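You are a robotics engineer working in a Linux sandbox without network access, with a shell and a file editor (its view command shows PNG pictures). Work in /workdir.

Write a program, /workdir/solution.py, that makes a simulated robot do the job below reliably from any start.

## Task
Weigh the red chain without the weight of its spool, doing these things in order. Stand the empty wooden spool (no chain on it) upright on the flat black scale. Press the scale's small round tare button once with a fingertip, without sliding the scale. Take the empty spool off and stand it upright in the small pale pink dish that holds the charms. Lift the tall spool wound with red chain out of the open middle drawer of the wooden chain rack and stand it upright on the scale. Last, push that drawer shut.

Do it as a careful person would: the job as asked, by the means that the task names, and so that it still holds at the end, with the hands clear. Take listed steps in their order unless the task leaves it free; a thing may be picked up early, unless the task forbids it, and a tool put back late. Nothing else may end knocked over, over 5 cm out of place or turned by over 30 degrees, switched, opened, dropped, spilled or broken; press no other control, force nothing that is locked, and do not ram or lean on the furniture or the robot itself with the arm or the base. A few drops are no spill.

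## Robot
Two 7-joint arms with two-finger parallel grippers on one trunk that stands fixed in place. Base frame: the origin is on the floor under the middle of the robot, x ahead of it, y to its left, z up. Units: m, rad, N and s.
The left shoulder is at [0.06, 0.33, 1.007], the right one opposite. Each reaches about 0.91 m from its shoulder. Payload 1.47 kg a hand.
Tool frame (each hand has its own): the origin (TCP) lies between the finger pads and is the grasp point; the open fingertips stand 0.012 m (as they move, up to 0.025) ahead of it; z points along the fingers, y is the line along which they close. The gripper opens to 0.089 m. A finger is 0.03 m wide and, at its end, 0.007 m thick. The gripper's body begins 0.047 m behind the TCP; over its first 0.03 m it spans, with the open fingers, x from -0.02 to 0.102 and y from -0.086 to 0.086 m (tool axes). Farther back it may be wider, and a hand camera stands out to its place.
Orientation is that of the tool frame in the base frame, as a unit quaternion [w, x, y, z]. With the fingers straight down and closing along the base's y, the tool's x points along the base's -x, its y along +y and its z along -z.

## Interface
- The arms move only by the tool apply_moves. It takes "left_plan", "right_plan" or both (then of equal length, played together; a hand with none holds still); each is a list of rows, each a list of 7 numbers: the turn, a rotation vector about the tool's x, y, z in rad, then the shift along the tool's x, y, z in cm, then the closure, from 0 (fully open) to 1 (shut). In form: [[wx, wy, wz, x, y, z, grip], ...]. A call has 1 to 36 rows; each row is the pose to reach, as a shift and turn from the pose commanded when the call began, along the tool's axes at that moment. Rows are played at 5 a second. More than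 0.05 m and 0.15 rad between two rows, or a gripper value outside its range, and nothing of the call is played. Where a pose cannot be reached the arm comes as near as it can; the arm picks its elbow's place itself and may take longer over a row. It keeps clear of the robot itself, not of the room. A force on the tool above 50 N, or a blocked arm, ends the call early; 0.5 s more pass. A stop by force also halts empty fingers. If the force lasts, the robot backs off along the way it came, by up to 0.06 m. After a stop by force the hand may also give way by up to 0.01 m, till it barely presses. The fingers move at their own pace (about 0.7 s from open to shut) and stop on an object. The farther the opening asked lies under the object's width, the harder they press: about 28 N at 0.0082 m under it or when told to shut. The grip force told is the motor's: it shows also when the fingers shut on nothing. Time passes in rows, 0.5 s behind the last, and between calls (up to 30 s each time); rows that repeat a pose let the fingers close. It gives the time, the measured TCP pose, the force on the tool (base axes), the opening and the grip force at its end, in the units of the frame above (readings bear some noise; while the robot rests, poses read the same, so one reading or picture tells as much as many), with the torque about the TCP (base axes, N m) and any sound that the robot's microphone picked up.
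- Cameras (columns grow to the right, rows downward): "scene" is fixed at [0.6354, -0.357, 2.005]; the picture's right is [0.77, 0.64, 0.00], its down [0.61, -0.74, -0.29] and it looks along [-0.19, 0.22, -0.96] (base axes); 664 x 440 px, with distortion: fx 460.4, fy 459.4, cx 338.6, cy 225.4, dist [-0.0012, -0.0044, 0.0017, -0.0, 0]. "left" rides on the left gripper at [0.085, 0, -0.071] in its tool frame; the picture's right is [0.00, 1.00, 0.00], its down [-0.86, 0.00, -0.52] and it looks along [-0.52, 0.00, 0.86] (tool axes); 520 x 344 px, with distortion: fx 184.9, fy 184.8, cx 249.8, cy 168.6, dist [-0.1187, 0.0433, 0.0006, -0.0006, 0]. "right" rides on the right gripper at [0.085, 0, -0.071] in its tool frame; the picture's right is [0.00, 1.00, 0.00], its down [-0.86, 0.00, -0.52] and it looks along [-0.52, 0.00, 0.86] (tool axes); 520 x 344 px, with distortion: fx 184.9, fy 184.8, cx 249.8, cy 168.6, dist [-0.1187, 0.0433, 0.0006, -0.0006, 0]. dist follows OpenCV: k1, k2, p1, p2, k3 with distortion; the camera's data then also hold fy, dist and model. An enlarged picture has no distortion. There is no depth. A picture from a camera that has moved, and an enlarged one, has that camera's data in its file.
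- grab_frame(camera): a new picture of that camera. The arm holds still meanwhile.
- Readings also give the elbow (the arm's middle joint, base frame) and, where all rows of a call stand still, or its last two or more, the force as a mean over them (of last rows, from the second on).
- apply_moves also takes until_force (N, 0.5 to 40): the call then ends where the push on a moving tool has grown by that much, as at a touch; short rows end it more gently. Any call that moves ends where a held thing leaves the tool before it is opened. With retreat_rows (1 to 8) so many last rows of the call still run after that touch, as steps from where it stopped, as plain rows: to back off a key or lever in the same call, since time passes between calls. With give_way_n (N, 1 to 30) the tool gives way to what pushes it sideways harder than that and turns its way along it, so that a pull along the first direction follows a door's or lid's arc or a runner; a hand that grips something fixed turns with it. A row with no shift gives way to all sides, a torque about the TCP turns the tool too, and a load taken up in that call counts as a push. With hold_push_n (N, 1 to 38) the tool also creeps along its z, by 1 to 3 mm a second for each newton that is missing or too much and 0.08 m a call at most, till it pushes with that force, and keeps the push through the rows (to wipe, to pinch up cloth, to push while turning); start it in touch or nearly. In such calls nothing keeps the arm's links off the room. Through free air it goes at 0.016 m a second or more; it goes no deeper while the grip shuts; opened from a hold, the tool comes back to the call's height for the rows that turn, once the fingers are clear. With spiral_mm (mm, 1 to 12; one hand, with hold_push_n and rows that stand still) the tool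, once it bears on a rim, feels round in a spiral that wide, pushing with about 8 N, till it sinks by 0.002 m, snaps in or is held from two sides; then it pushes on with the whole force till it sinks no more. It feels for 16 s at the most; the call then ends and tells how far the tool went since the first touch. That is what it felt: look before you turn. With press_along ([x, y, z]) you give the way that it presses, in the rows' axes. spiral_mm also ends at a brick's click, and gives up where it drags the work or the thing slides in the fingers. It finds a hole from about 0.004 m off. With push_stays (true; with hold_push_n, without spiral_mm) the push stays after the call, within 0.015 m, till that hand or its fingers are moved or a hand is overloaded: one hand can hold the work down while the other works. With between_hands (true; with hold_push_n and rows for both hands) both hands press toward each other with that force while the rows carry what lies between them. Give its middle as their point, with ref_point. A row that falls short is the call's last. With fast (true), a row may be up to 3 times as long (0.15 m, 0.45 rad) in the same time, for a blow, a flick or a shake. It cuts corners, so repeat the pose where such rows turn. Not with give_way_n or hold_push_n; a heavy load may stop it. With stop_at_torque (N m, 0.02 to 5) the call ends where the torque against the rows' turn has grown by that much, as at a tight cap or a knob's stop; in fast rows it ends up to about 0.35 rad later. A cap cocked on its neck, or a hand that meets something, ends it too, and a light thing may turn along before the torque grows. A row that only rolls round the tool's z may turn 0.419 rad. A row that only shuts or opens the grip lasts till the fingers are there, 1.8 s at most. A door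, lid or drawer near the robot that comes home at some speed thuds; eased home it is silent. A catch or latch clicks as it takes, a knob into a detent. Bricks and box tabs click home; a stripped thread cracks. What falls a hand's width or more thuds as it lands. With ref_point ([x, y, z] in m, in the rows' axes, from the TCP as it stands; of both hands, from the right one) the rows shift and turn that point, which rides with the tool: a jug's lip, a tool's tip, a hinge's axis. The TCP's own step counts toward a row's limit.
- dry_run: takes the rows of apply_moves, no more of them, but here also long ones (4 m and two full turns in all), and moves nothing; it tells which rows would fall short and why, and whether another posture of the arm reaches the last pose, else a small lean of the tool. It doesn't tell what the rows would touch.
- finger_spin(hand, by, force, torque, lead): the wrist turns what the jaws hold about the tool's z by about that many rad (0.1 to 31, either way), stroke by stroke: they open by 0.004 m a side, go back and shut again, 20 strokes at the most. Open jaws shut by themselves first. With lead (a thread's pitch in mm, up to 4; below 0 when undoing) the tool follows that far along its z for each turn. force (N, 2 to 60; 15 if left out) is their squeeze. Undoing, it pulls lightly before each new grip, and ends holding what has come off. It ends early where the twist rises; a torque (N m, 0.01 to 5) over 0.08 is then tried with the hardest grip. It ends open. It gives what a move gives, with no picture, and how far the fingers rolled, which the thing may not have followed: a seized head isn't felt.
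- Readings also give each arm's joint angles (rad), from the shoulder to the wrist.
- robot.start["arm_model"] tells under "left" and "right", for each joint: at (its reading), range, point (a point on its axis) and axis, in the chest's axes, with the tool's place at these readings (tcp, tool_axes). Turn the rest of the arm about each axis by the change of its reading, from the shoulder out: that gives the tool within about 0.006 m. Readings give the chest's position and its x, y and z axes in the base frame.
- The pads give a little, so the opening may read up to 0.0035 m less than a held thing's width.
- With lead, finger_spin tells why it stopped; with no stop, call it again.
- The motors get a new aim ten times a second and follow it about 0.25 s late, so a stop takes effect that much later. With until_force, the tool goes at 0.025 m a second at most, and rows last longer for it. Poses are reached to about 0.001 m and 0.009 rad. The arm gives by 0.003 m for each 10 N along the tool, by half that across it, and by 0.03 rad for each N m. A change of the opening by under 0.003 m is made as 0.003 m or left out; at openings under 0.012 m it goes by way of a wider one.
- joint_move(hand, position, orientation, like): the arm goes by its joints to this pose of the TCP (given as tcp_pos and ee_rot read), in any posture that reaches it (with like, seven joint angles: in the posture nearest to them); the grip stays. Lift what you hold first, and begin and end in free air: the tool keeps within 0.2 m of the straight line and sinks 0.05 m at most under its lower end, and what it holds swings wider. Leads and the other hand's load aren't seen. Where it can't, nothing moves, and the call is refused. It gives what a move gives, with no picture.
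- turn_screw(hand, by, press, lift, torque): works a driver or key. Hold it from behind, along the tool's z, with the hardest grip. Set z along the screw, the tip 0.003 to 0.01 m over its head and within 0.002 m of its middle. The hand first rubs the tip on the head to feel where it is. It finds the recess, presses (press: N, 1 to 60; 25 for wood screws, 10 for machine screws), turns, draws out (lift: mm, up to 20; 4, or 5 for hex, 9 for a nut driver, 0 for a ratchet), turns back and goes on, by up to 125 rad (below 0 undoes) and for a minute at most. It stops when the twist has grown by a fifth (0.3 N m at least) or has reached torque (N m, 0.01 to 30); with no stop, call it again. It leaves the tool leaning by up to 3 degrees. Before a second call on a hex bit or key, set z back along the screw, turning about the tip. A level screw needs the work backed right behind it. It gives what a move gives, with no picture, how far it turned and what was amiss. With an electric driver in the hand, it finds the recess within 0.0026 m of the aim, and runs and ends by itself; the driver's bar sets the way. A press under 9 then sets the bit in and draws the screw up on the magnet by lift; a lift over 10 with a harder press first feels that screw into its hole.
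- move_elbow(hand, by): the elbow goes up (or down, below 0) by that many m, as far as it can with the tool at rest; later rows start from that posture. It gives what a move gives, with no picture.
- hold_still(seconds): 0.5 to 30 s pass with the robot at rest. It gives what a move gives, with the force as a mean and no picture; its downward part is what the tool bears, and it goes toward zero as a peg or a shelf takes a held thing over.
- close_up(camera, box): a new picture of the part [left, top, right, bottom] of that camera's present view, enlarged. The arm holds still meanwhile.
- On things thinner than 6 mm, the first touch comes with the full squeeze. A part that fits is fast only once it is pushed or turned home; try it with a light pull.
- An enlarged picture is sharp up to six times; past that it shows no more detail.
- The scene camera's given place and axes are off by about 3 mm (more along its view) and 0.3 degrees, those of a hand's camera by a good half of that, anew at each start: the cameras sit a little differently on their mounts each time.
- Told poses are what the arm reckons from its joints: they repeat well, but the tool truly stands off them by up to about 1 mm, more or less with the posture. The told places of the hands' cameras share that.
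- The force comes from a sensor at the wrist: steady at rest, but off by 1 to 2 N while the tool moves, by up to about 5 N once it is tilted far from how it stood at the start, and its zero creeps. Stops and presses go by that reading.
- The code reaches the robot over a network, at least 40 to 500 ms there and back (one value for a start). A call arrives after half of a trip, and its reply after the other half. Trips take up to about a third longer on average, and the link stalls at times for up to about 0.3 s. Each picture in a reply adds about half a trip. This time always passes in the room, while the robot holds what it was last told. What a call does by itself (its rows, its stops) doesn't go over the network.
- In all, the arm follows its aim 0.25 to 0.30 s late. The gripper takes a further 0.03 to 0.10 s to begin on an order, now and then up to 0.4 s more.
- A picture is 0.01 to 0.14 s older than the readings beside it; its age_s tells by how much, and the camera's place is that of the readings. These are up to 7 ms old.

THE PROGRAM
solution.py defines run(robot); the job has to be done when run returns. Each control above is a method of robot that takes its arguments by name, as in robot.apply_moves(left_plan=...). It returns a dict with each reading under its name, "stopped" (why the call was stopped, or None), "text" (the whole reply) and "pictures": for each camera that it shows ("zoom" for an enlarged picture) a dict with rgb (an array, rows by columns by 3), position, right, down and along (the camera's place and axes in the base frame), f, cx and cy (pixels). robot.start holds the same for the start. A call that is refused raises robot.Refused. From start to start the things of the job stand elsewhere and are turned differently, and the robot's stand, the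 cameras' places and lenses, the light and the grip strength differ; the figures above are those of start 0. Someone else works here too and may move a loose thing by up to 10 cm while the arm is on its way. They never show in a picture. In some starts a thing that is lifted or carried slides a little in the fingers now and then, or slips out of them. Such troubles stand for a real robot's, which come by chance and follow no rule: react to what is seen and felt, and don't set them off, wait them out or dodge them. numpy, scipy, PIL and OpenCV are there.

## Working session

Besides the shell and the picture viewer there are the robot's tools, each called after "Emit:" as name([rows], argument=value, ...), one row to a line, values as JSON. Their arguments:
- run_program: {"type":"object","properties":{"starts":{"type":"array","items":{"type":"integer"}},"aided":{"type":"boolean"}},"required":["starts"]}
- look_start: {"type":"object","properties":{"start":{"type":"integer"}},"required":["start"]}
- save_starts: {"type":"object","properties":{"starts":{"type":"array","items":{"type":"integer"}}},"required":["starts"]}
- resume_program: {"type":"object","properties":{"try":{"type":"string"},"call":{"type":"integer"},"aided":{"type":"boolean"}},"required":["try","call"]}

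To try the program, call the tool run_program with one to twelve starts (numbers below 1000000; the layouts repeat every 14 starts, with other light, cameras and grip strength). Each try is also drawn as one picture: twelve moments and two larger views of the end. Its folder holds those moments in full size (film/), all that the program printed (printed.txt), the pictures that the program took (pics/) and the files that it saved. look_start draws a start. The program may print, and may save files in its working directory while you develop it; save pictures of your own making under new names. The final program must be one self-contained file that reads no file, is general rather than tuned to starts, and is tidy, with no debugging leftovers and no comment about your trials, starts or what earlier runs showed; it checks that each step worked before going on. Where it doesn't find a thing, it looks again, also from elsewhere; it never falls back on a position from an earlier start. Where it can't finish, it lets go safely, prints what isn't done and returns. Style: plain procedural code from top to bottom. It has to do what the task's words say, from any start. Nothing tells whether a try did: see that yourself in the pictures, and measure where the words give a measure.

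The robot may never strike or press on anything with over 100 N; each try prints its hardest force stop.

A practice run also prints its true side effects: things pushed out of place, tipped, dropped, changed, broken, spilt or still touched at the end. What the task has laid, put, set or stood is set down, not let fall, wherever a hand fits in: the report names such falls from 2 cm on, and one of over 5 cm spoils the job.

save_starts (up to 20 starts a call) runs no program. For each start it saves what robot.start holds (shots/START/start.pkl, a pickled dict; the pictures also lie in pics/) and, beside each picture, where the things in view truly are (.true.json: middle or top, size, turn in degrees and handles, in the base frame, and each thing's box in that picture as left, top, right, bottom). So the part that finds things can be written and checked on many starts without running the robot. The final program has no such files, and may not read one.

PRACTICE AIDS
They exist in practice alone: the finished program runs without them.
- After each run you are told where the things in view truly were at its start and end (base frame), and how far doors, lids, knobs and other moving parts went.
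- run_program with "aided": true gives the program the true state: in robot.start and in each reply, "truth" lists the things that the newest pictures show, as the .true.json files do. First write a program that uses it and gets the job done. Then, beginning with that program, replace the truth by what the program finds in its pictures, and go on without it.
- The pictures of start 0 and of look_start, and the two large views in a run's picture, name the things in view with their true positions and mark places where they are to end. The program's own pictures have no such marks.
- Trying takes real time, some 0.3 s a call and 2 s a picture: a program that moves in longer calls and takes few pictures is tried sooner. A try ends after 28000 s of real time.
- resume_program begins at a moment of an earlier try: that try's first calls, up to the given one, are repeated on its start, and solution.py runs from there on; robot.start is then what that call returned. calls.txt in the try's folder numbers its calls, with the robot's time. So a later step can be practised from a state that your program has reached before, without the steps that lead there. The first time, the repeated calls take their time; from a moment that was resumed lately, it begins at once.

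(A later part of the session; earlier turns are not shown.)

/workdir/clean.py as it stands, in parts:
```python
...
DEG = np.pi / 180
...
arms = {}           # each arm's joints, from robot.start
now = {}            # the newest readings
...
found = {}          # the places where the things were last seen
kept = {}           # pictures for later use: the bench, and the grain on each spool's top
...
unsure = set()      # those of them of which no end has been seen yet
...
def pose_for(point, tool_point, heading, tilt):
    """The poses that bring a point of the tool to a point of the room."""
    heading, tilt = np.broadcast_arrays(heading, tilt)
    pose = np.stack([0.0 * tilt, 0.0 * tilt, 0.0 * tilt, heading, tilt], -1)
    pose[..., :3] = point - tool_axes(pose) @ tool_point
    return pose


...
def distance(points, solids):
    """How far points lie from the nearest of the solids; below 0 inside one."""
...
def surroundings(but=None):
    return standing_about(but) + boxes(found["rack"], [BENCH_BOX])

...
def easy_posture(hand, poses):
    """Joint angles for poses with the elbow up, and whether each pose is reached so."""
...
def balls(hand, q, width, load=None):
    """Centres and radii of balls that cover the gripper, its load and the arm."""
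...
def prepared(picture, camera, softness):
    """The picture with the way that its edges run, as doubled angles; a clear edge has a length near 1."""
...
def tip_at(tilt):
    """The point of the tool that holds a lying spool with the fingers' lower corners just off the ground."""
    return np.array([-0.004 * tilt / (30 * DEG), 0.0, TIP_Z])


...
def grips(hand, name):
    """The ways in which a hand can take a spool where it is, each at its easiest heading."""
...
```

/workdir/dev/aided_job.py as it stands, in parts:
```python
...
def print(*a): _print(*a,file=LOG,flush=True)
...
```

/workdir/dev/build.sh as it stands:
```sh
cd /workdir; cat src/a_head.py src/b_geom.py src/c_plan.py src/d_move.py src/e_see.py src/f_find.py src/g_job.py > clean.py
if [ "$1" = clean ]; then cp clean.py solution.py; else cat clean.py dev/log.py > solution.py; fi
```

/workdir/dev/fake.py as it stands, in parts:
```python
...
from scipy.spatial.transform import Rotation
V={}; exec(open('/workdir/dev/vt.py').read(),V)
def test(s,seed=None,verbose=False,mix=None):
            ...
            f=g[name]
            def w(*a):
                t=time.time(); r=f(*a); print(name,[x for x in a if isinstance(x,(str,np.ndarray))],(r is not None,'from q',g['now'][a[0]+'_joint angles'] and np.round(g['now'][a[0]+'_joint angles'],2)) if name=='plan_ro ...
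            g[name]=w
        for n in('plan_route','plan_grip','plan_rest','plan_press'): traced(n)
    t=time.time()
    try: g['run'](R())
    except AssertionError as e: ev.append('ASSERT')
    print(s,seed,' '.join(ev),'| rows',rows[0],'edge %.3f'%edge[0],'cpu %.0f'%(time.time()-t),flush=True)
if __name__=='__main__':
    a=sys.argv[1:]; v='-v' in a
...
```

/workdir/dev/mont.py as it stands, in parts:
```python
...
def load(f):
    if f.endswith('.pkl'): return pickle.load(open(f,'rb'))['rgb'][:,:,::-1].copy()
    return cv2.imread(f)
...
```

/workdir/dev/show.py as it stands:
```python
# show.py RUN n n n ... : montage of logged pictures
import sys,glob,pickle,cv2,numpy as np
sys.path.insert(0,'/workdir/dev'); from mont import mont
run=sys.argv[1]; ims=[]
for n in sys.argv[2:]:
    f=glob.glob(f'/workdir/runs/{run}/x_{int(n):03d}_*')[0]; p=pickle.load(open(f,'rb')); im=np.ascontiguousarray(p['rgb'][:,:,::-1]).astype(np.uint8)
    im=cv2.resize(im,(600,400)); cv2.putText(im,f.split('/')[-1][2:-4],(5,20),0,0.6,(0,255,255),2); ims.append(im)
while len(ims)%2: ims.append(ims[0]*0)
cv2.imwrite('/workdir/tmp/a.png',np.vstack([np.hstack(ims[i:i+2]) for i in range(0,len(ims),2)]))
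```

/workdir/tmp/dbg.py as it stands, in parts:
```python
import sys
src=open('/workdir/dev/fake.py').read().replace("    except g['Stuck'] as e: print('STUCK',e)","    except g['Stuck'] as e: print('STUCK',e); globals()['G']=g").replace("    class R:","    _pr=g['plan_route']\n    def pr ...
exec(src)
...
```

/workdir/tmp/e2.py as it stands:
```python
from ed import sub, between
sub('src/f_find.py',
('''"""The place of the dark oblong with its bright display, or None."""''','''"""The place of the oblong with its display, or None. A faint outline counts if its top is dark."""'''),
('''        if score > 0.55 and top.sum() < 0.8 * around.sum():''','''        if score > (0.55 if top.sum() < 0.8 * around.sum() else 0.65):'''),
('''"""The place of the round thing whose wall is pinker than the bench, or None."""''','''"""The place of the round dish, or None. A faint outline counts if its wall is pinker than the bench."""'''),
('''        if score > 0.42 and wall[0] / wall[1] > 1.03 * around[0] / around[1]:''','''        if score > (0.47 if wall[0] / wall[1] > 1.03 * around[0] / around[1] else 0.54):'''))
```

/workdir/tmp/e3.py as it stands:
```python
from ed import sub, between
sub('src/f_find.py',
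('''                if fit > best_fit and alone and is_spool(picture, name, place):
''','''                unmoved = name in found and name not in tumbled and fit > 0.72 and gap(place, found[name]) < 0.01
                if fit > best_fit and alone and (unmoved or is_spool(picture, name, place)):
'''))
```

```bash
cd /workdir; head -c 1200 dev/e1.py; echo ......; head -c 1500 dev/e2.py; echo ......; head -c 1500 dev/e3.py; echo; cat dev/harness.sh dev/drop.py; ps aux | grep mix | head -3
```

```text
def run(robot):
    upd(robot.start)
    print(robot.start.keys(), type(robot.start['truth']))
    sc=robot.start['pictures']['scene']
    zoom(robot,'s_spool','scene',sc,[0.477,-0.414,0.962],37)
    zoom(robot,'s_dish','scene',sc,[0.701,-0.33,0.944],37)
    zoom(robot,'s_scale','scene',sc,[0.703,-0.162,0.958],70)
    zoom(robot,'s_red','scene',sc,[0.596,0.152,1.109],37)
    zoom(robot,'s_rack','scene',sc,[0.63,0.152,1.15],90)
    r=robot.dry_run(right_plan=[[0,0,0,-50,0,0,0],[0,0,0,-70,0,0,0]])
    print(r)
    # left hand views of the rack
    r=go(robot,'left',[0.45,0.15,1.33],tool(0,0,180))
    print(r['text'])
    a=snap(robot,'l1','left')
    zoom(robot,'l1z','left',a,[0.596,0.152,1.15],60)
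    go(robot,'left',[0.56,0.152,1.25],tool(0,0,180))
    a=snap(robot,'l2','left')
    zoom(robot,'l2z','left',a,[0.596,0.152,1.11],40)
    snap(robot,'s2','scene')
    go(robot,'left',[0.40,0.25,1.33],tool(0,0,180))
    snap(robot,'l3','left')
    # right hand, camera outward
    go(robot,'right',[0.40,-0.35,1.25],tool(0,0,90))
    go(robot,'right',[0.40,-0.35,1.25],tool(0,0,0))
    go(robot,'right',[0.42,-0.414,1.05],tool(0,40,0))
    a=snap(robot,'r1','right')
    zoom(robot,'r1z','righ......
def run(robot):
    upd(robot.start); load_arms(robot.start)
    sc=robot.start['pictures']['scene']
    # gripper shape
    jgo(robot,'left',[0.33,0.20,1.25],tool(0,0,180))
    jgo(robot,'right',[0.33,-0.15,1.30],tool(90,115))
    a=snap(robot,'g1','right'); zoom(robot,'g1z','right',a,[0.33,0.2,1.36],90)
    go(robot,'left',[0.33,0.20,1.25],tool(0,0,180),grip=0.6)
    jgo(robot,'left',[0.33,0.20,1.25],tool(0,0,90))
    a=snap(robot,'g2','right'); zoom(robot,'g2z','right',a,[0.33,0.2,1.32],60)
    go(robot,'left',[0.33,0.20,1.25],tool(0,0,90),grip=1)
    go(robot,'left',[0.33,0.20,1.25],tool(0,0,90),grip=1)
    zoom(robot,'g3z','right',a,[0.33,0.2,1.32],60)
    go(robot,'left',[0.33,0.20,1.25],tool(0,0,90),grip=0)
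    go(robot,'left',[0.33,0.20,1.25],tool(0,0,90),grip=0)
    zoom(robot,'g4z','right',a,[0.33,0.2,1.32],60)
    jgo(robot,'left',[0.30,0.33,1.3],tool(0,30))
    # rack side
    jgo(robot,'right',[0.50,-0.22,1.20],tool(70,110))
    a=snap(robot,'k1','right'); zoom(robot,'k1z','right',a,[0.63,0.02,1.15],120)
    go(robot,'right',[0.56,-0.10,1.25],tool(80,90))
    a=snap(robot,'k2','right'); zoom(robot,'k2z','right',a,[0.596,0.152,1.11],40)
    go(robot,'right',[0.56,-0.2,1.2],tool(45,60))
    go(robot,'right',[0.70,-0.16,1.08],tool(15,40))
    a=snap(robot,'r3','right')
    zoom(robot,'r3z','right',a,[0.788,-0.106,0.96],30)
    snap(robot,'s4','scene')
    go(robot,'right',[0.68,-0.33,1.04],tool(0,40))
    a=snap(robot,'r2','right')
    zoom(robot,'r2z','right',a,[0.......
def run(robot):
    upd(robot.start); load_arms(robot.start)
    sc=robot.start['pictures']['scene']
    T=robot.start
    pickle.dump(robot.start,open('x_start.pkl','wb'))
    def half(X,m): return max(37,m*sc['f']/((np.array(X)-sc['position'])@sc['along']))
    for n,name,key,m in[('spool','empty spool','centre',0.04),('dish','charm dish','top',0.06),('scale','bench scale','centre',0.15),('red','red enamel chain spool','centre',0.06),('rack','red enamel chain spool','centre',0.2)]:
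        X=truth(T,name)[key]; zoom(robot,n,'scene',sc,X,half(X,m))
    if abs(sc['f']-460.4)<0.1:
        go(robot,'left',[0.25,0.3,1.3])
        go(robot,'right',[0.45,-0.2,1.25],tool(60,60,-60))
        go(robot,'right',[0.50,-0.25,1.25],tool(30,90,0))
        for g in(0,0.45,0.7,1):
            go(robot,'right',[0.50,-0.25,1.25],tool(30,90,0),grip=g); upd(robot.hold_still(seconds=1))
            zoom(robot,'ga%d'%(g*100),'scene',sc,[0.44,-0.285,1.25],70)
        zoom(robot,'gb','scene',sc,[0.3,-0.35,1.25],200)
        go(robot,'right',[0.50,-0.25,1.25],tool(30,90,90))
        zoom(robot,'gc','scene',sc,[0.42,-0.3,1.25],100)
        zoom(robot,'gd','scene',sc,[0.3,-0.35,1.25],200)

cd /workdir; sh dev/build.sh; (cat solution.py dev/drop.py; echo "MODE='$1'") > tmp/s.py && cp tmp/s.py solution.py


# ---- practice harness: go straight for the red spool and let it fall on its way out
_play2=play; DROP=dict(gone=0.0,done=False)
def play(robot,hand,poses,**o):
    if laden(hand) and held['name']==DROP['name'] and not DROP['done']:
        poses=np.array(poses); pts=np.vstack([hand_pose(hand)[:3],poses[:,:3]]); d=DROP['gone']+np.cumsum(np.linalg.norm(np.diff(pts,axis=0),axis=1))
        DROP['gone']=d[-1]
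        if d[-1]>DROP['at']:
            k=int(np.argmax(d>DROP['at'])); DROP['done']=True
            tcp,tool=hand_frame(hand); ps=np.vstack([poses[:k+1]]+[poses[min(k+1,len(poses)-1)]]*2)
            turns=Rotation.from_matrix(tool.T@tool_axes(ps)).as_rotvec()
            rows=np.column_stack([turns,100*(ps[:,:3]-tcp)@tool,np.full(len(ps),closure[hand])]); rows[max(k-1,0):,6]=0.6
            note(robot.apply_moves(**{hand+'_plan':rows.tolist()})); note(robot.hold_still(seconds=1))
            log('DROP',DROP['at'],hand_pose(hand))
            return _play2(robot,hand,[hand_pose(hand)]*6)
    return _play2(robot,hand,poses,**o)
def local_red():
    t=TRUE[TN['red']]; d=np.array(t['centre'])-found['rack'][:3]
    return 'x %.3f y %.3f z %.3f tilt %s yaw %.0f age %.0f'%(d@level(found['rack'][3]),d@level(found['rack'][3]+np.pi/2),d[2]-0.14,t['tilt'],t['yaw']-found['rack'][3]/DEG,now['t']-t['t'])
def run(robot):
    note(robot.start); load_arms(robot.start); closure.update(left=0.0,right=0.0)
    rng=np.random.default_rng(int(robot.start['pictures']['scene']['rgb'].sum())); DROP['at']=rng.uniform(0.035,0.19 if MODE!='empty' else 0.26); DROP['name']='empty' if MODE=='empty' else 'red'
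    try:
        survey(robot)
        if MODE=='look':
            find(robot,'red')
            try: pick(robot,'red','scale')
            except Slipped: pass
            hand=look_out(robot,on(found['rack'],(0,0.12),TRAY_Z)); f=snap(robot,hand); enlarge(robot,f,on(found['rack'],(0,0.12),TRAY_Z),0.075)
            print('at %.3f'%DROP['at'],local_red(),'pic',NP[0])
            try: print(find(robot,'red',hand),found['red'])
            except Stuck as e: print(e)
        elif MODE=='empty':
            second=rng.random()<0.35; DROP['done']=second; bring(robot,'empty','scale')
            if second: DROP['done']=False; bring(robot,'empty','dish')
            print('at %.3f'%DROP['at'],second,DROP['done'],'Done.')
        else:
            bring(robot,'red','scale'); print('at %.3f'%DROP['at'],'Done.')
    except Stuck as e: print('Stuck',e)
    except Exception: log(traceback.format_exc()); raise
agent    13747  0.0  0.0   4320  2660 ?        S    05:37   0:00 grep mix
```

```bash
cd /workdir/tmp; export OMP_NUM_THREADS=1; A=""; for s in 0 1 2 3 4 5 6 7 8 9 10 11 12 13; do A="$A $s:$((s*3)) $s:$((s*3+1)) $s:$((s*3+2)) $s:$((300+s))"; done; nohup python3 ../dev/fake.py $A > slipA.txt 2>&1 &
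sleep 570; wc -l /workdir/tmp/slipA.txt /workdir/tmp/mixA.txt
```

```text
   23 /workdir/tmp/slipA.txt
   72 /workdir/tmp/mixA.txt
   95 total
```

```bash
sleep 560; cd /workdir/tmp; wc -l slipA.txt mixA.txt; grep -v Done slipA.txt mixA.txt | cut -c1-220; grep -E "SHORT|ASSERT" slipA.txt mixA.txt | cut -c1-200
```

```text
   48 slipA.txt
   81 mixA.txt
  129 total
slipA.txt:3 11 l:e48>Us E E r:e48>Ud slip red lean 90 z 0.953 Stopped: no hand can bring the red spool to the scale. Not done: stand | rows 449 edge 0.030 cpu 15
mixA.txt:lim [0.784 0.816 0.77  0.762]
mixA.txt:k 28 j 12 [0.49 0.3  0.79] [0.72 0.66 0.78 0.66] 9 None Stopped: no hand can bring the empty spool to the scale. Not done: sta | rows 67 edge 1.000 cpu 8
```

```bash
cd /workdir/tmp; export OMP_NUM_THREADS=1; cat > t2.py <<'EOF'
import sys; sys.path.insert(0,'/workdir/dev')
src=open('/workdir/dev/fake.py').read().replace("    print(s,seed,","    globals()['G']=g; print(s,seed,").split("if __name__")[0]
exec(src); test(*map(int,sys.argv[1].split(':')))
g=G; r=g['found']['rack']
for n in('red','scale','empty','dish'):
    p=g['found'][n]; print(n,np.round(p,3),'rack frame',np.round((p[:3]-r[:3])@g['level'](r[3]+np.array([0,np.pi/2])).T,3))
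for h in g['HANDS']:
    for x in g['grips'](h,sys.argv[2]): print(h,np.round(x['pose'],2),x['opening'],round(x['cost'],2))
EOF
python3 t2.py 3:11 red; tail -8 slipA.txt | cut -c1-200
```

```text
3 11 l:e48>Us E E r:e48>Ud slip red lean 90 z 0.953 Stopped: no hand can bring the red spool to the scale. Not done: stand | rows 449 edge 0.030 cpu 14
red [ 0.642  0.144  0.953 -2.96   1.571] rack frame [ 0.046 -0.057]
scale [0.612 0.039 0.958 1.414 0.   ] rack frame [ 0.016 -0.162]
empty [ 0.857 -0.156  0.967  0.215  0.   ] rack frame [ 0.261 -0.357]
dish [ 0.857 -0.156  0.94   0.     0.   ] rack frame [ 0.261 -0.357]
10 31 l:e48>Us slip empty lean 90 z 0.953 l:e33>Lb l:e39>Ud l:r39>Us Done. | rows 653 edge 0.011 cpu 20
10 32 l:e48>Us l:e48>Ud slip red lean 90 z 0.971 l:r39>Us E Done. | rows 584 edge 0.051 cpu 15
10 310 l:e48>Us slip empty lean 180 z 0.979 l:e48>Lb l:e39>Ud l:r39>Us Done. | rows 654 edge -0.001 cpu 20
11 33 slip empty lean 90 z 0.953 r:e39>Us r:e48>Ud r:r39>Us E E Done. | rows 598 edge 0.071 cpu 18
11 34 r:e48>Us slip empty lean 90 z 0.971 r:e39>Lb r:e39>Ud r:r39>Us E E Done. | rows 728 edge 0.071 cpu 27
11 35 r:e48>Us r:e48>Ud slip red lean 90 z 0.971 r:r83>Lb r:r39>Us E E Done. | rows 705 edge 0.071 cpu 28
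11 311 r:e48>Us r:e48>Ud slip red lean 180 z 0.979 r:r48>Lb r:r39>Us E E Done. | rows 730 edge 0.071 cpu 27
12 36 slip empty lean 90 z 0.953 r:e39>Us l:e48>Ud l:r39>Ub l:r48>Us Done. | rows 789 edge 0.032 cpu 31
```

```bash
cd /workdir; sh dev/harness.sh empty; tail -1 solution.py
```

```text
MODE='empty'
```

Emit:
run_program(starts=[302,303], aided=true)

```text
start 302: the program ran to its end; ended at 105 s after 57 calls; force stops 0; side effects: middle spool tipped; middle spool was dropped, not set down; picture: runs/042_start302/film.png
truly, at the start (base frame, m): empty spool middle [0.754, 0.056, 0.962], turned -143.0 degrees; bench scale pan top [0.599, 0.388, 0.958], turned 49.0 degrees; bench scale tare button middle [0.714, 0.361, 0.959], slid to -0.0 (shut 0.0, open 0.002); charm dish top [0.862, 0.339, 0.944], turned 51.0 degrees; red enamel chain spool middle [0.42, 0.565, 1.109], turned -45.0 degrees; middle chain drawer middle [0.362, 0.587, 1.106], slid to 0.125 (shut 0.0, open 0.125); bench scale middle [0.613, 0.376, 0.949], turned 49.0 degrees; red enamel chain middle [0.378, 0.512, 1.125]; blue enamel chain middle [0.392, 0.498, 1.124]; rainbow enamel chain middle [0.364, 0.527, 1.127]; green bead chain middle [0.405, 0.484, 1.123]; pink bead chain middle [0.42, 0.471, 1.124]; gold paperclip chain middle [0.35, 0.541, 1.127]; turquoise bead chain middle [0.433, 0.458, 1.125]; green enamel chain middle [0.337, 0.554, 1.126]; gold figaro chain middle [0.323, 0.568, 1.125]
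truly, at the end (base frame, m): empty spool middle [0.719, 0.525, 0.954], turned -56.0 degrees; bench scale pan top [0.599, 0.388, 0.958], turned 49.0 degrees; bench scale tare button middle [0.714, 0.361, 0.959], slid to -0.0 (shut 0.0, open 0.002); charm dish top [0.862, 0.339, 0.944], turned 51.0 degrees; red enamel chain spool middle [0.42, 0.565, 1.109], turned -45.0 degrees; middle chain drawer middle [0.362, 0.587, 1.106], slid to 0.125 (shut 0.0, open 0.125); bench scale middle [0.613, 0.376, 0.949], turned 49.0 degrees; green enamel chain middle [0.337, 0.554, 1.126]; rainbow enamel chain middle [0.364, 0.527, 1.127]; gold figaro chain middle [0.323, 0.568, 1.125]; red enamel chain middle [0.378, 0.512, 1.125]; blue enamel chain middle [0.392, 0.498, 1.124]; green bead chain middle [0.405, 0.484, 1.123]; gold ring chain middle [0.266, 0.625, 1.125]; green enamel chain spool middle [0.371, 0.613, 1.102], turned -45.0 degrees; gold rolo chain spool middle [0.344, 0.638, 1.102], turned -45.0 degrees
truly, parts that move: bench scale tare button slides from 0 (shut) to 2 (open) mm: -0 at the start, -0 to -0 on the way, -0 at the end; middle chain drawer slides from 0 (shut) to 125 (open) mm: 125 at the start, 125 to 125 on the way, 125 at the end
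Stuck no hand can bring the empty spool to the dish

start 303: the program ran to its end; ended at 169 s after 83 calls; force stops 0; side effects: none; picture: runs/042_start303/film.png
truly, at the start (base frame, m): empty spool middle [0.654, -0.044, 0.962], turned 90.0 degrees; bench scale pan top [0.684, 0.313, 0.958], turned 19.0 degrees; bench scale tare button middle [0.771, 0.233, 0.959], slid to -0.0 (shut 0.0, open 0.002); charm dish top [0.814, -0.073, 0.944], turned 16.0 degrees; red enamel chain spool middle [0.385, 0.458, 1.109], turned -45.0 degrees; middle chain drawer middle [0.327, 0.481, 1.106], slid to 0.125 (shut 0.0, open 0.125); bench scale middle [0.69, 0.296, 0.949], turned 19.0 degrees; turquoise bead chain middle [0.398, 0.351, 1.125]; pink bead chain middle [0.384, 0.364, 1.124]; garnet bead chain middle [0.412, 0.336, 1.124]; green bead chain middle [0.37, 0.378, 1.123]; blue enamel chain middle [0.356, 0.392, 1.124]; red enamel chain middle [0.343, 0.406, 1.125]; rainbow enamel chain middle [0.329, 0.421, 1.127]; gold paperclip chain middle [0.315, 0.435, 1.127]; green enamel chain middle [0.301, 0.448, 1.126]
truly, at the end (base frame, m): empty spool middle [0.663, 0.292, 0.98], turned 130.0 degrees; bench scale pan top [0.684, 0.313, 0.958], turned 19.0 degrees; bench scale tare button middle [0.771, 0.233, 0.959], slid to -0.0 (shut 0.0, open 0.002); charm dish top [0.814, -0.073, 0.944], turned 16.0 degrees; red enamel chain spool middle [0.385, 0.458, 1.109], turned -45.0 degrees; middle chain drawer middle [0.327, 0.481, 1.106], slid to 0.125 (shut 0.0, open 0.125); bench scale middle [0.69, 0.296, 0.949], turned 19.0 degrees; double gold cable chain middle [0.368, 0.603, 1.232]; double paperclip chain middle [0.384,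 0.591, 1.246]; gold twist chain middle [0.398, 0.577, 1.246]; gold heart chain middle [0.412, 0.562, 1.244]; white marquise chain middle [0.356, 0.619, 1.245]; gold rolo chain spool middle [0.309, 0.532, 1.102], turned -45.0 degrees; small bag of jump rings middle [0.326, 0.537, 1.111], turned 76.0 degrees; green enamel chain spool middle [0.336, 0.507, 1.102], turned -45.0 degrees; gold oval chain middle [0.341, 0.632, 1.239]
truly, parts that move: bench scale tare button slides from 0 (shut) to 2 (open) mm: -0 at the start, -0 to -0 on the way, -0 at the end; middle chain drawer slides from 0 (shut) to 125 (open) mm: 125 at the start, 125 to 125 on the way, 125 at the end
at 0.046 False True Done.
```

```bash
cd /workdir; sh dev/build.sh; grep -vE "   fit|plan_route" runs/042_start302/log.txt | cut -c1-160 | sed -n '/DROP/,$p'; ls runs/042_start302/x_*scene.pkl | tail -1; python3 dev/show.py 042_start302 $(ls runs/042_start302/x_*scene.pkl | tail -1 | sed 's/.*x_0*//; s/_.*//')
```

```text
 43   88.0 DROP 0.2304957212243165 [0.818 0.328 1.03  0.368 0.7  ]
 44   90.4 SLIPPED [0.819 0.327 1.03  0.358 0.7  ] None
 53   93.2 SEE scene empty False pics 18-25 [0.818 0.327 0.961 0.    0.   ] shift 0 unsure err [  99. -198.    7.] tilt 90 age 93
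 54  102.5    move l 19 [0.28  0.484 1.245 0.62  0.175] miss 3.6 F [-0.1 -0.1  0.1] w 0.0   
 58  102.5 SEE scene empty True pics 26-29 [ 0.717  0.528  0.953 -2.58   1.62 ] shift 225 unsure err [-2.  3. -1.] tilt 90 age 102
runs/042_start302/x_026_scene.pkl
```

View /workdir/tmp/a.png

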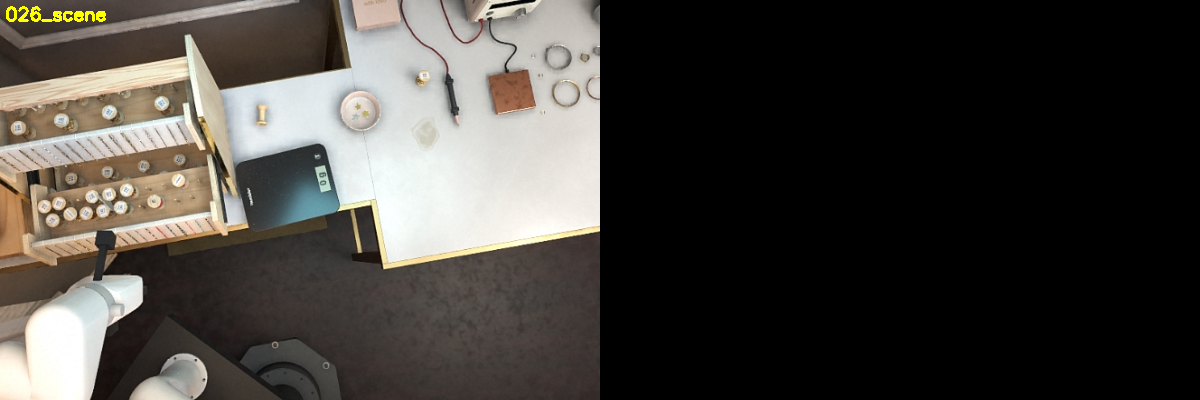

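```bash
cd /workdir/tmp; export OMP_NUM_THREADS=1; cat > t3.py <<'EOF'
exec(open('/workdir/dev/vt.py').read())
run='042_start302'; p=pickle.load(open(f'/workdir/runs/{run}/x_029_scene_z.pkl','rb')); now.update(p['state']); found.update(p['state']['found'])
a,_=pickle.load(open(f'/workdir/runs/{run}/moves.pkl','rb')); arms.update(a)
found['empty']=np.array([0.717,0.528,0.953,-2.58,1.57]); unsure.add('empty')
kept['bench']=prepared(pickle.load(open(f'/workdir/runs/{run}/x_001_scene.pkl','rb')),'scene',0.8)
print([(g['pose'],g['opening'],g['cost']) for g in grips('left','empty')])
place=found['empty']; S=surroundings('empty')
for dh in (0,90,180,270):
  for tilt in (-20,0,20,35,50):
    pose=pose_for(place[:3],tip_at(tilt*DEG),np.array([place[3]+dh*DEG]),tilt*DEG); q,ok=easy_posture('left',pose); c,r=balls('left',q,0.04); f=(distance(c,S)-r)[0]
    if ok[0]: print(dh,tilt,q[0],'free %.3f'%f.min(),f.argmin()-len(f)+14)
EOF
python3 t3.py
```

```text
[]
0 -20 [-0.255  0.491 -0.013  1.481 -0.126  0.839 -2.776] free -0.061 12
90 20 [-0.42   0.771  0.016  0.965  0.341  1.362 -1.483] free -0.129 12
90 35 [-0.522  0.74   0.05   1.088  0.597  1.313 -1.651] free -0.150 12
90 50 [-0.622  0.758  0.094  1.156  0.839  1.332 -1.817] free -0.161 12
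180 20 [-0.255  0.491 -0.013  1.481 -0.127  0.839  0.365] free -0.061 12
180 35 [-0.202  0.369 -0.076  1.791 -0.355  0.418  0.58 ] free -0.041 13
180 50 [ 0.07   0.367 -0.45   1.922 -0.981  0.067  1.233] free -0.076 13
270 -20 [-0.419  0.77   0.014  0.967  0.343  1.362  1.658] free -0.129 12
```

```bash
cd /workdir; cat dev/resume.py; sed -n '49,52p' runs/038_start302/calls.txt; python3 dev/resume.py 038_start302 27 empty scale; tail -12 solution.py | cut -c1-200
```

```text
# resume.py RUN PIC NAME GOAL : solution.py that takes up the state of a logged picture and brings a spool to its goal
import sys,glob,pickle,base64,os,numpy as np
run,n,name,goal=sys.argv[1:5]; os.system('sh /workdir/dev/build.sh')
st=pickle.load(open(glob.glob(f'/workdir/runs/{run}/x_{int(n):03d}_*')[0],'rb'))['state']
arms=pickle.load(open(f'/workdir/runs/{run}/moves.pkl','rb'))[0]
blob=repr(({h:{k:v.tolist() for k,v in a.items()} for h,a in arms.items()},{k:np.array(v).tolist() for k,v in st['found'].items()}))
open('/workdir/solution.py','a').write(f'''

def run(robot):
    A,F={blob}
    note(robot.start); note(robot.hold_still(seconds=0.5))
    arms.update({{h:{{k:np.array(v) for k,v in a.items()}} for h,a in A.items()}}); found.update({{k:np.array(v) for k,v in F.items()}})
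    for h in HANDS: closure[h]=float(np.clip(1-now[h+'_width']/FULL_WIDTH,0,1))
    kept['bench']=snap(robot,'scene')
    try:
        find(robot,{name!r}); bring(robot,{name!r},{goal!r}); print('Done.')
    except Stuck as e: print('Stuck',e)
    except Exception: log(traceback.format_exc()); raise
''')
49 83.6 s apply_moves
50 84.3 s grab_frame
51 84.9 s close_up
52 85.3 s close_up


def run(robot):
    A,F=({'left': {'at': [-1.14878, -0.63478, 0.35256, 1.50325, 0.2611, 2.22634, 2.44259], 'range': [[-3.05433, 3.05433], [-2.02458, 2.05949], [-3.05433, 3.05433], [-0.05236, 3.15905], [-3.05433, 3.05
    note(robot.start); note(robot.hold_still(seconds=0.5))
    arms.update({h:{k:np.array(v) for k,v in a.items()} for h,a in A.items()}); found.update({k:np.array(v) for k,v in F.items()})
    for h in HANDS: closure[h]=float(np.clip(1-now[h+'_width']/FULL_WIDTH,0,1))
    kept['bench']=snap(robot,'scene')
    try:
        find(robot,'empty'); bring(robot,'empty','scale'); print('Done.')
    except Stuck as e: print('Stuck',e)
    except Exception: log(traceback.format_exc()); raise
```

Emit:
resume_program(try="038_start302", call=49, aided=true)

```text
start 302: the program ran to its end; ended at 140 s after 31 calls; force stops 0; side effects: none; picture: runs/043_start302/film.png
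truly, at the start (base frame, m): empty spool middle [0.754, 0.056, 0.962], turned -143.0 degrees; bench scale pan top [0.599, 0.388, 0.958], turned 49.0 degrees; bench scale tare button middle [0.714, 0.361, 0.959], slid to -0.0 (shut 0.0, open 0.002); charm dish top [0.862, 0.339, 0.944], turned 51.0 degrees; red enamel chain spool middle [0.42, 0.565, 1.109], turned -45.0 degrees; middle chain drawer middle [0.362, 0.587, 1.106], slid to 0.125 (shut 0.0, open 0.125); bench scale middle [0.613, 0.376, 0.949], turned 49.0 degrees; red enamel chain middle [0.378, 0.512, 1.125]; blue enamel chain middle [0.392, 0.498, 1.124]; rainbow enamel chain middle [0.364, 0.527, 1.127]; green bead chain middle [0.405, 0.484, 1.123]; pink bead chain middle [0.42, 0.471, 1.124]; gold paperclip chain middle [0.35, 0.541, 1.127]; turquoise bead chain middle [0.433, 0.458, 1.125]; green enamel chain middle [0.337, 0.554, 1.126]; gold figaro chain middle [0.323, 0.568, 1.125]
truly, at the end (base frame, m): empty spool middle [0.601, 0.389, 0.98], turned 25.0 degrees; bench scale pan top [0.599, 0.388, 0.958], turned 49.0 degrees; bench scale tare button middle [0.714, 0.361, 0.959], slid to -0.0 (shut 0.0, open 0.002); charm dish top [0.862, 0.339, 0.944], turned 51.0 degrees; red enamel chain spool middle [0.42, 0.565, 1.109], turned -45.0 degrees; middle chain drawer middle [0.362, 0.587, 1.106], slid to 0.125 (shut 0.0, open 0.125); bench scale middle [0.613, 0.376, 0.949], turned 49.0 degrees; pink bead chain spool middle [0.483, 0.55, 1.102], turned -45.0 degrees; rose gold cable chain middle [0.489, 0.548, 0.999]; antique gold rope chain spool middle [0.527, 0.558, 0.976], turned -45.0 degrees; green bead chain middle [0.405, 0.484, 1.123]; blue enamel chain middle [0.392, 0.498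, 1.124]; silver disc chain middle [0.457, 0.58, 0.996]; red enamel chain middle [0.378, 0.512, 1.125]; rose gold cable chain spool middle [0.52, 0.61, 0.976], turned -45.0 degrees; large gold paperclip chain middle [0.559, 0.558, 1.248]
truly, parts that move: bench scale tare button slides from 0 (shut) to 2 (open) mm: -0 at the start, -0 to -0 on the way, -0 at the end; middle chain drawer slides from 0 (shut) to 125 (open) mm: 125 at the start, 125 to 125 on the way, 125 at the end
Done.
```

```bash
cd /workdir; sh dev/build.sh clean; cp -r src old/src_044; cp solution.py old/final_044.py; python3 - <<'EOF'
import ast,re,collections
s=open('/workdir/solution.py').read(); t=ast.parse(s)
loads=collections.Counter(n.id for n in ast.walk(t) if isinstance(n,ast.Name) and isinstance(n.ctx,ast.Load))
top=[]
for n in t.body:
    if isinstance(n,(ast.FunctionDef,ast.ClassDef)): top.append(n.name)
    elif isinstance(n,ast.Assign): top+=[x.id for x in ast.walk(n) if isinstance(x,ast.Name) and isinstance(x.ctx,ast.Store)]
print('unused',[n for n in top if not loads[n]])
for f in ast.walk(t):
    if isinstance(f,ast.FunctionDef):
        st={n.id for n in ast.walk(f) if isinstance(n,ast.Name) and isinstance(n.ctx,ast.Store)}|{a.arg for a in f.args.args}
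        ld={n.id for n in ast.walk(f) if isinstance(n,ast.Name) and isinstance(n.ctx,ast.Load)}
        if st-ld-{'_'}: print(f.name,st-ld-{'_'})
print(len(s.splitlines()),max(map(len,s.splitlines())),re.findall(r'open\(|pickle|truth|\blog\(|sleep|TODO|debug',s)); print([l.strip() for l in s.splitlines() if 'print(' in l])
EOF
```

```text
unused ['run']
1433 119 ['log(', 'log(']
['print(f"There is no safe place for {TITLES[name]}; it is still held.")', 'print(f"On the way down, {TITLES[name]} slipped out.")', 'print("Done.")', 'print(f"Stopped: {trouble}. Not done: {\', \'.join(to_do)}.")']
```

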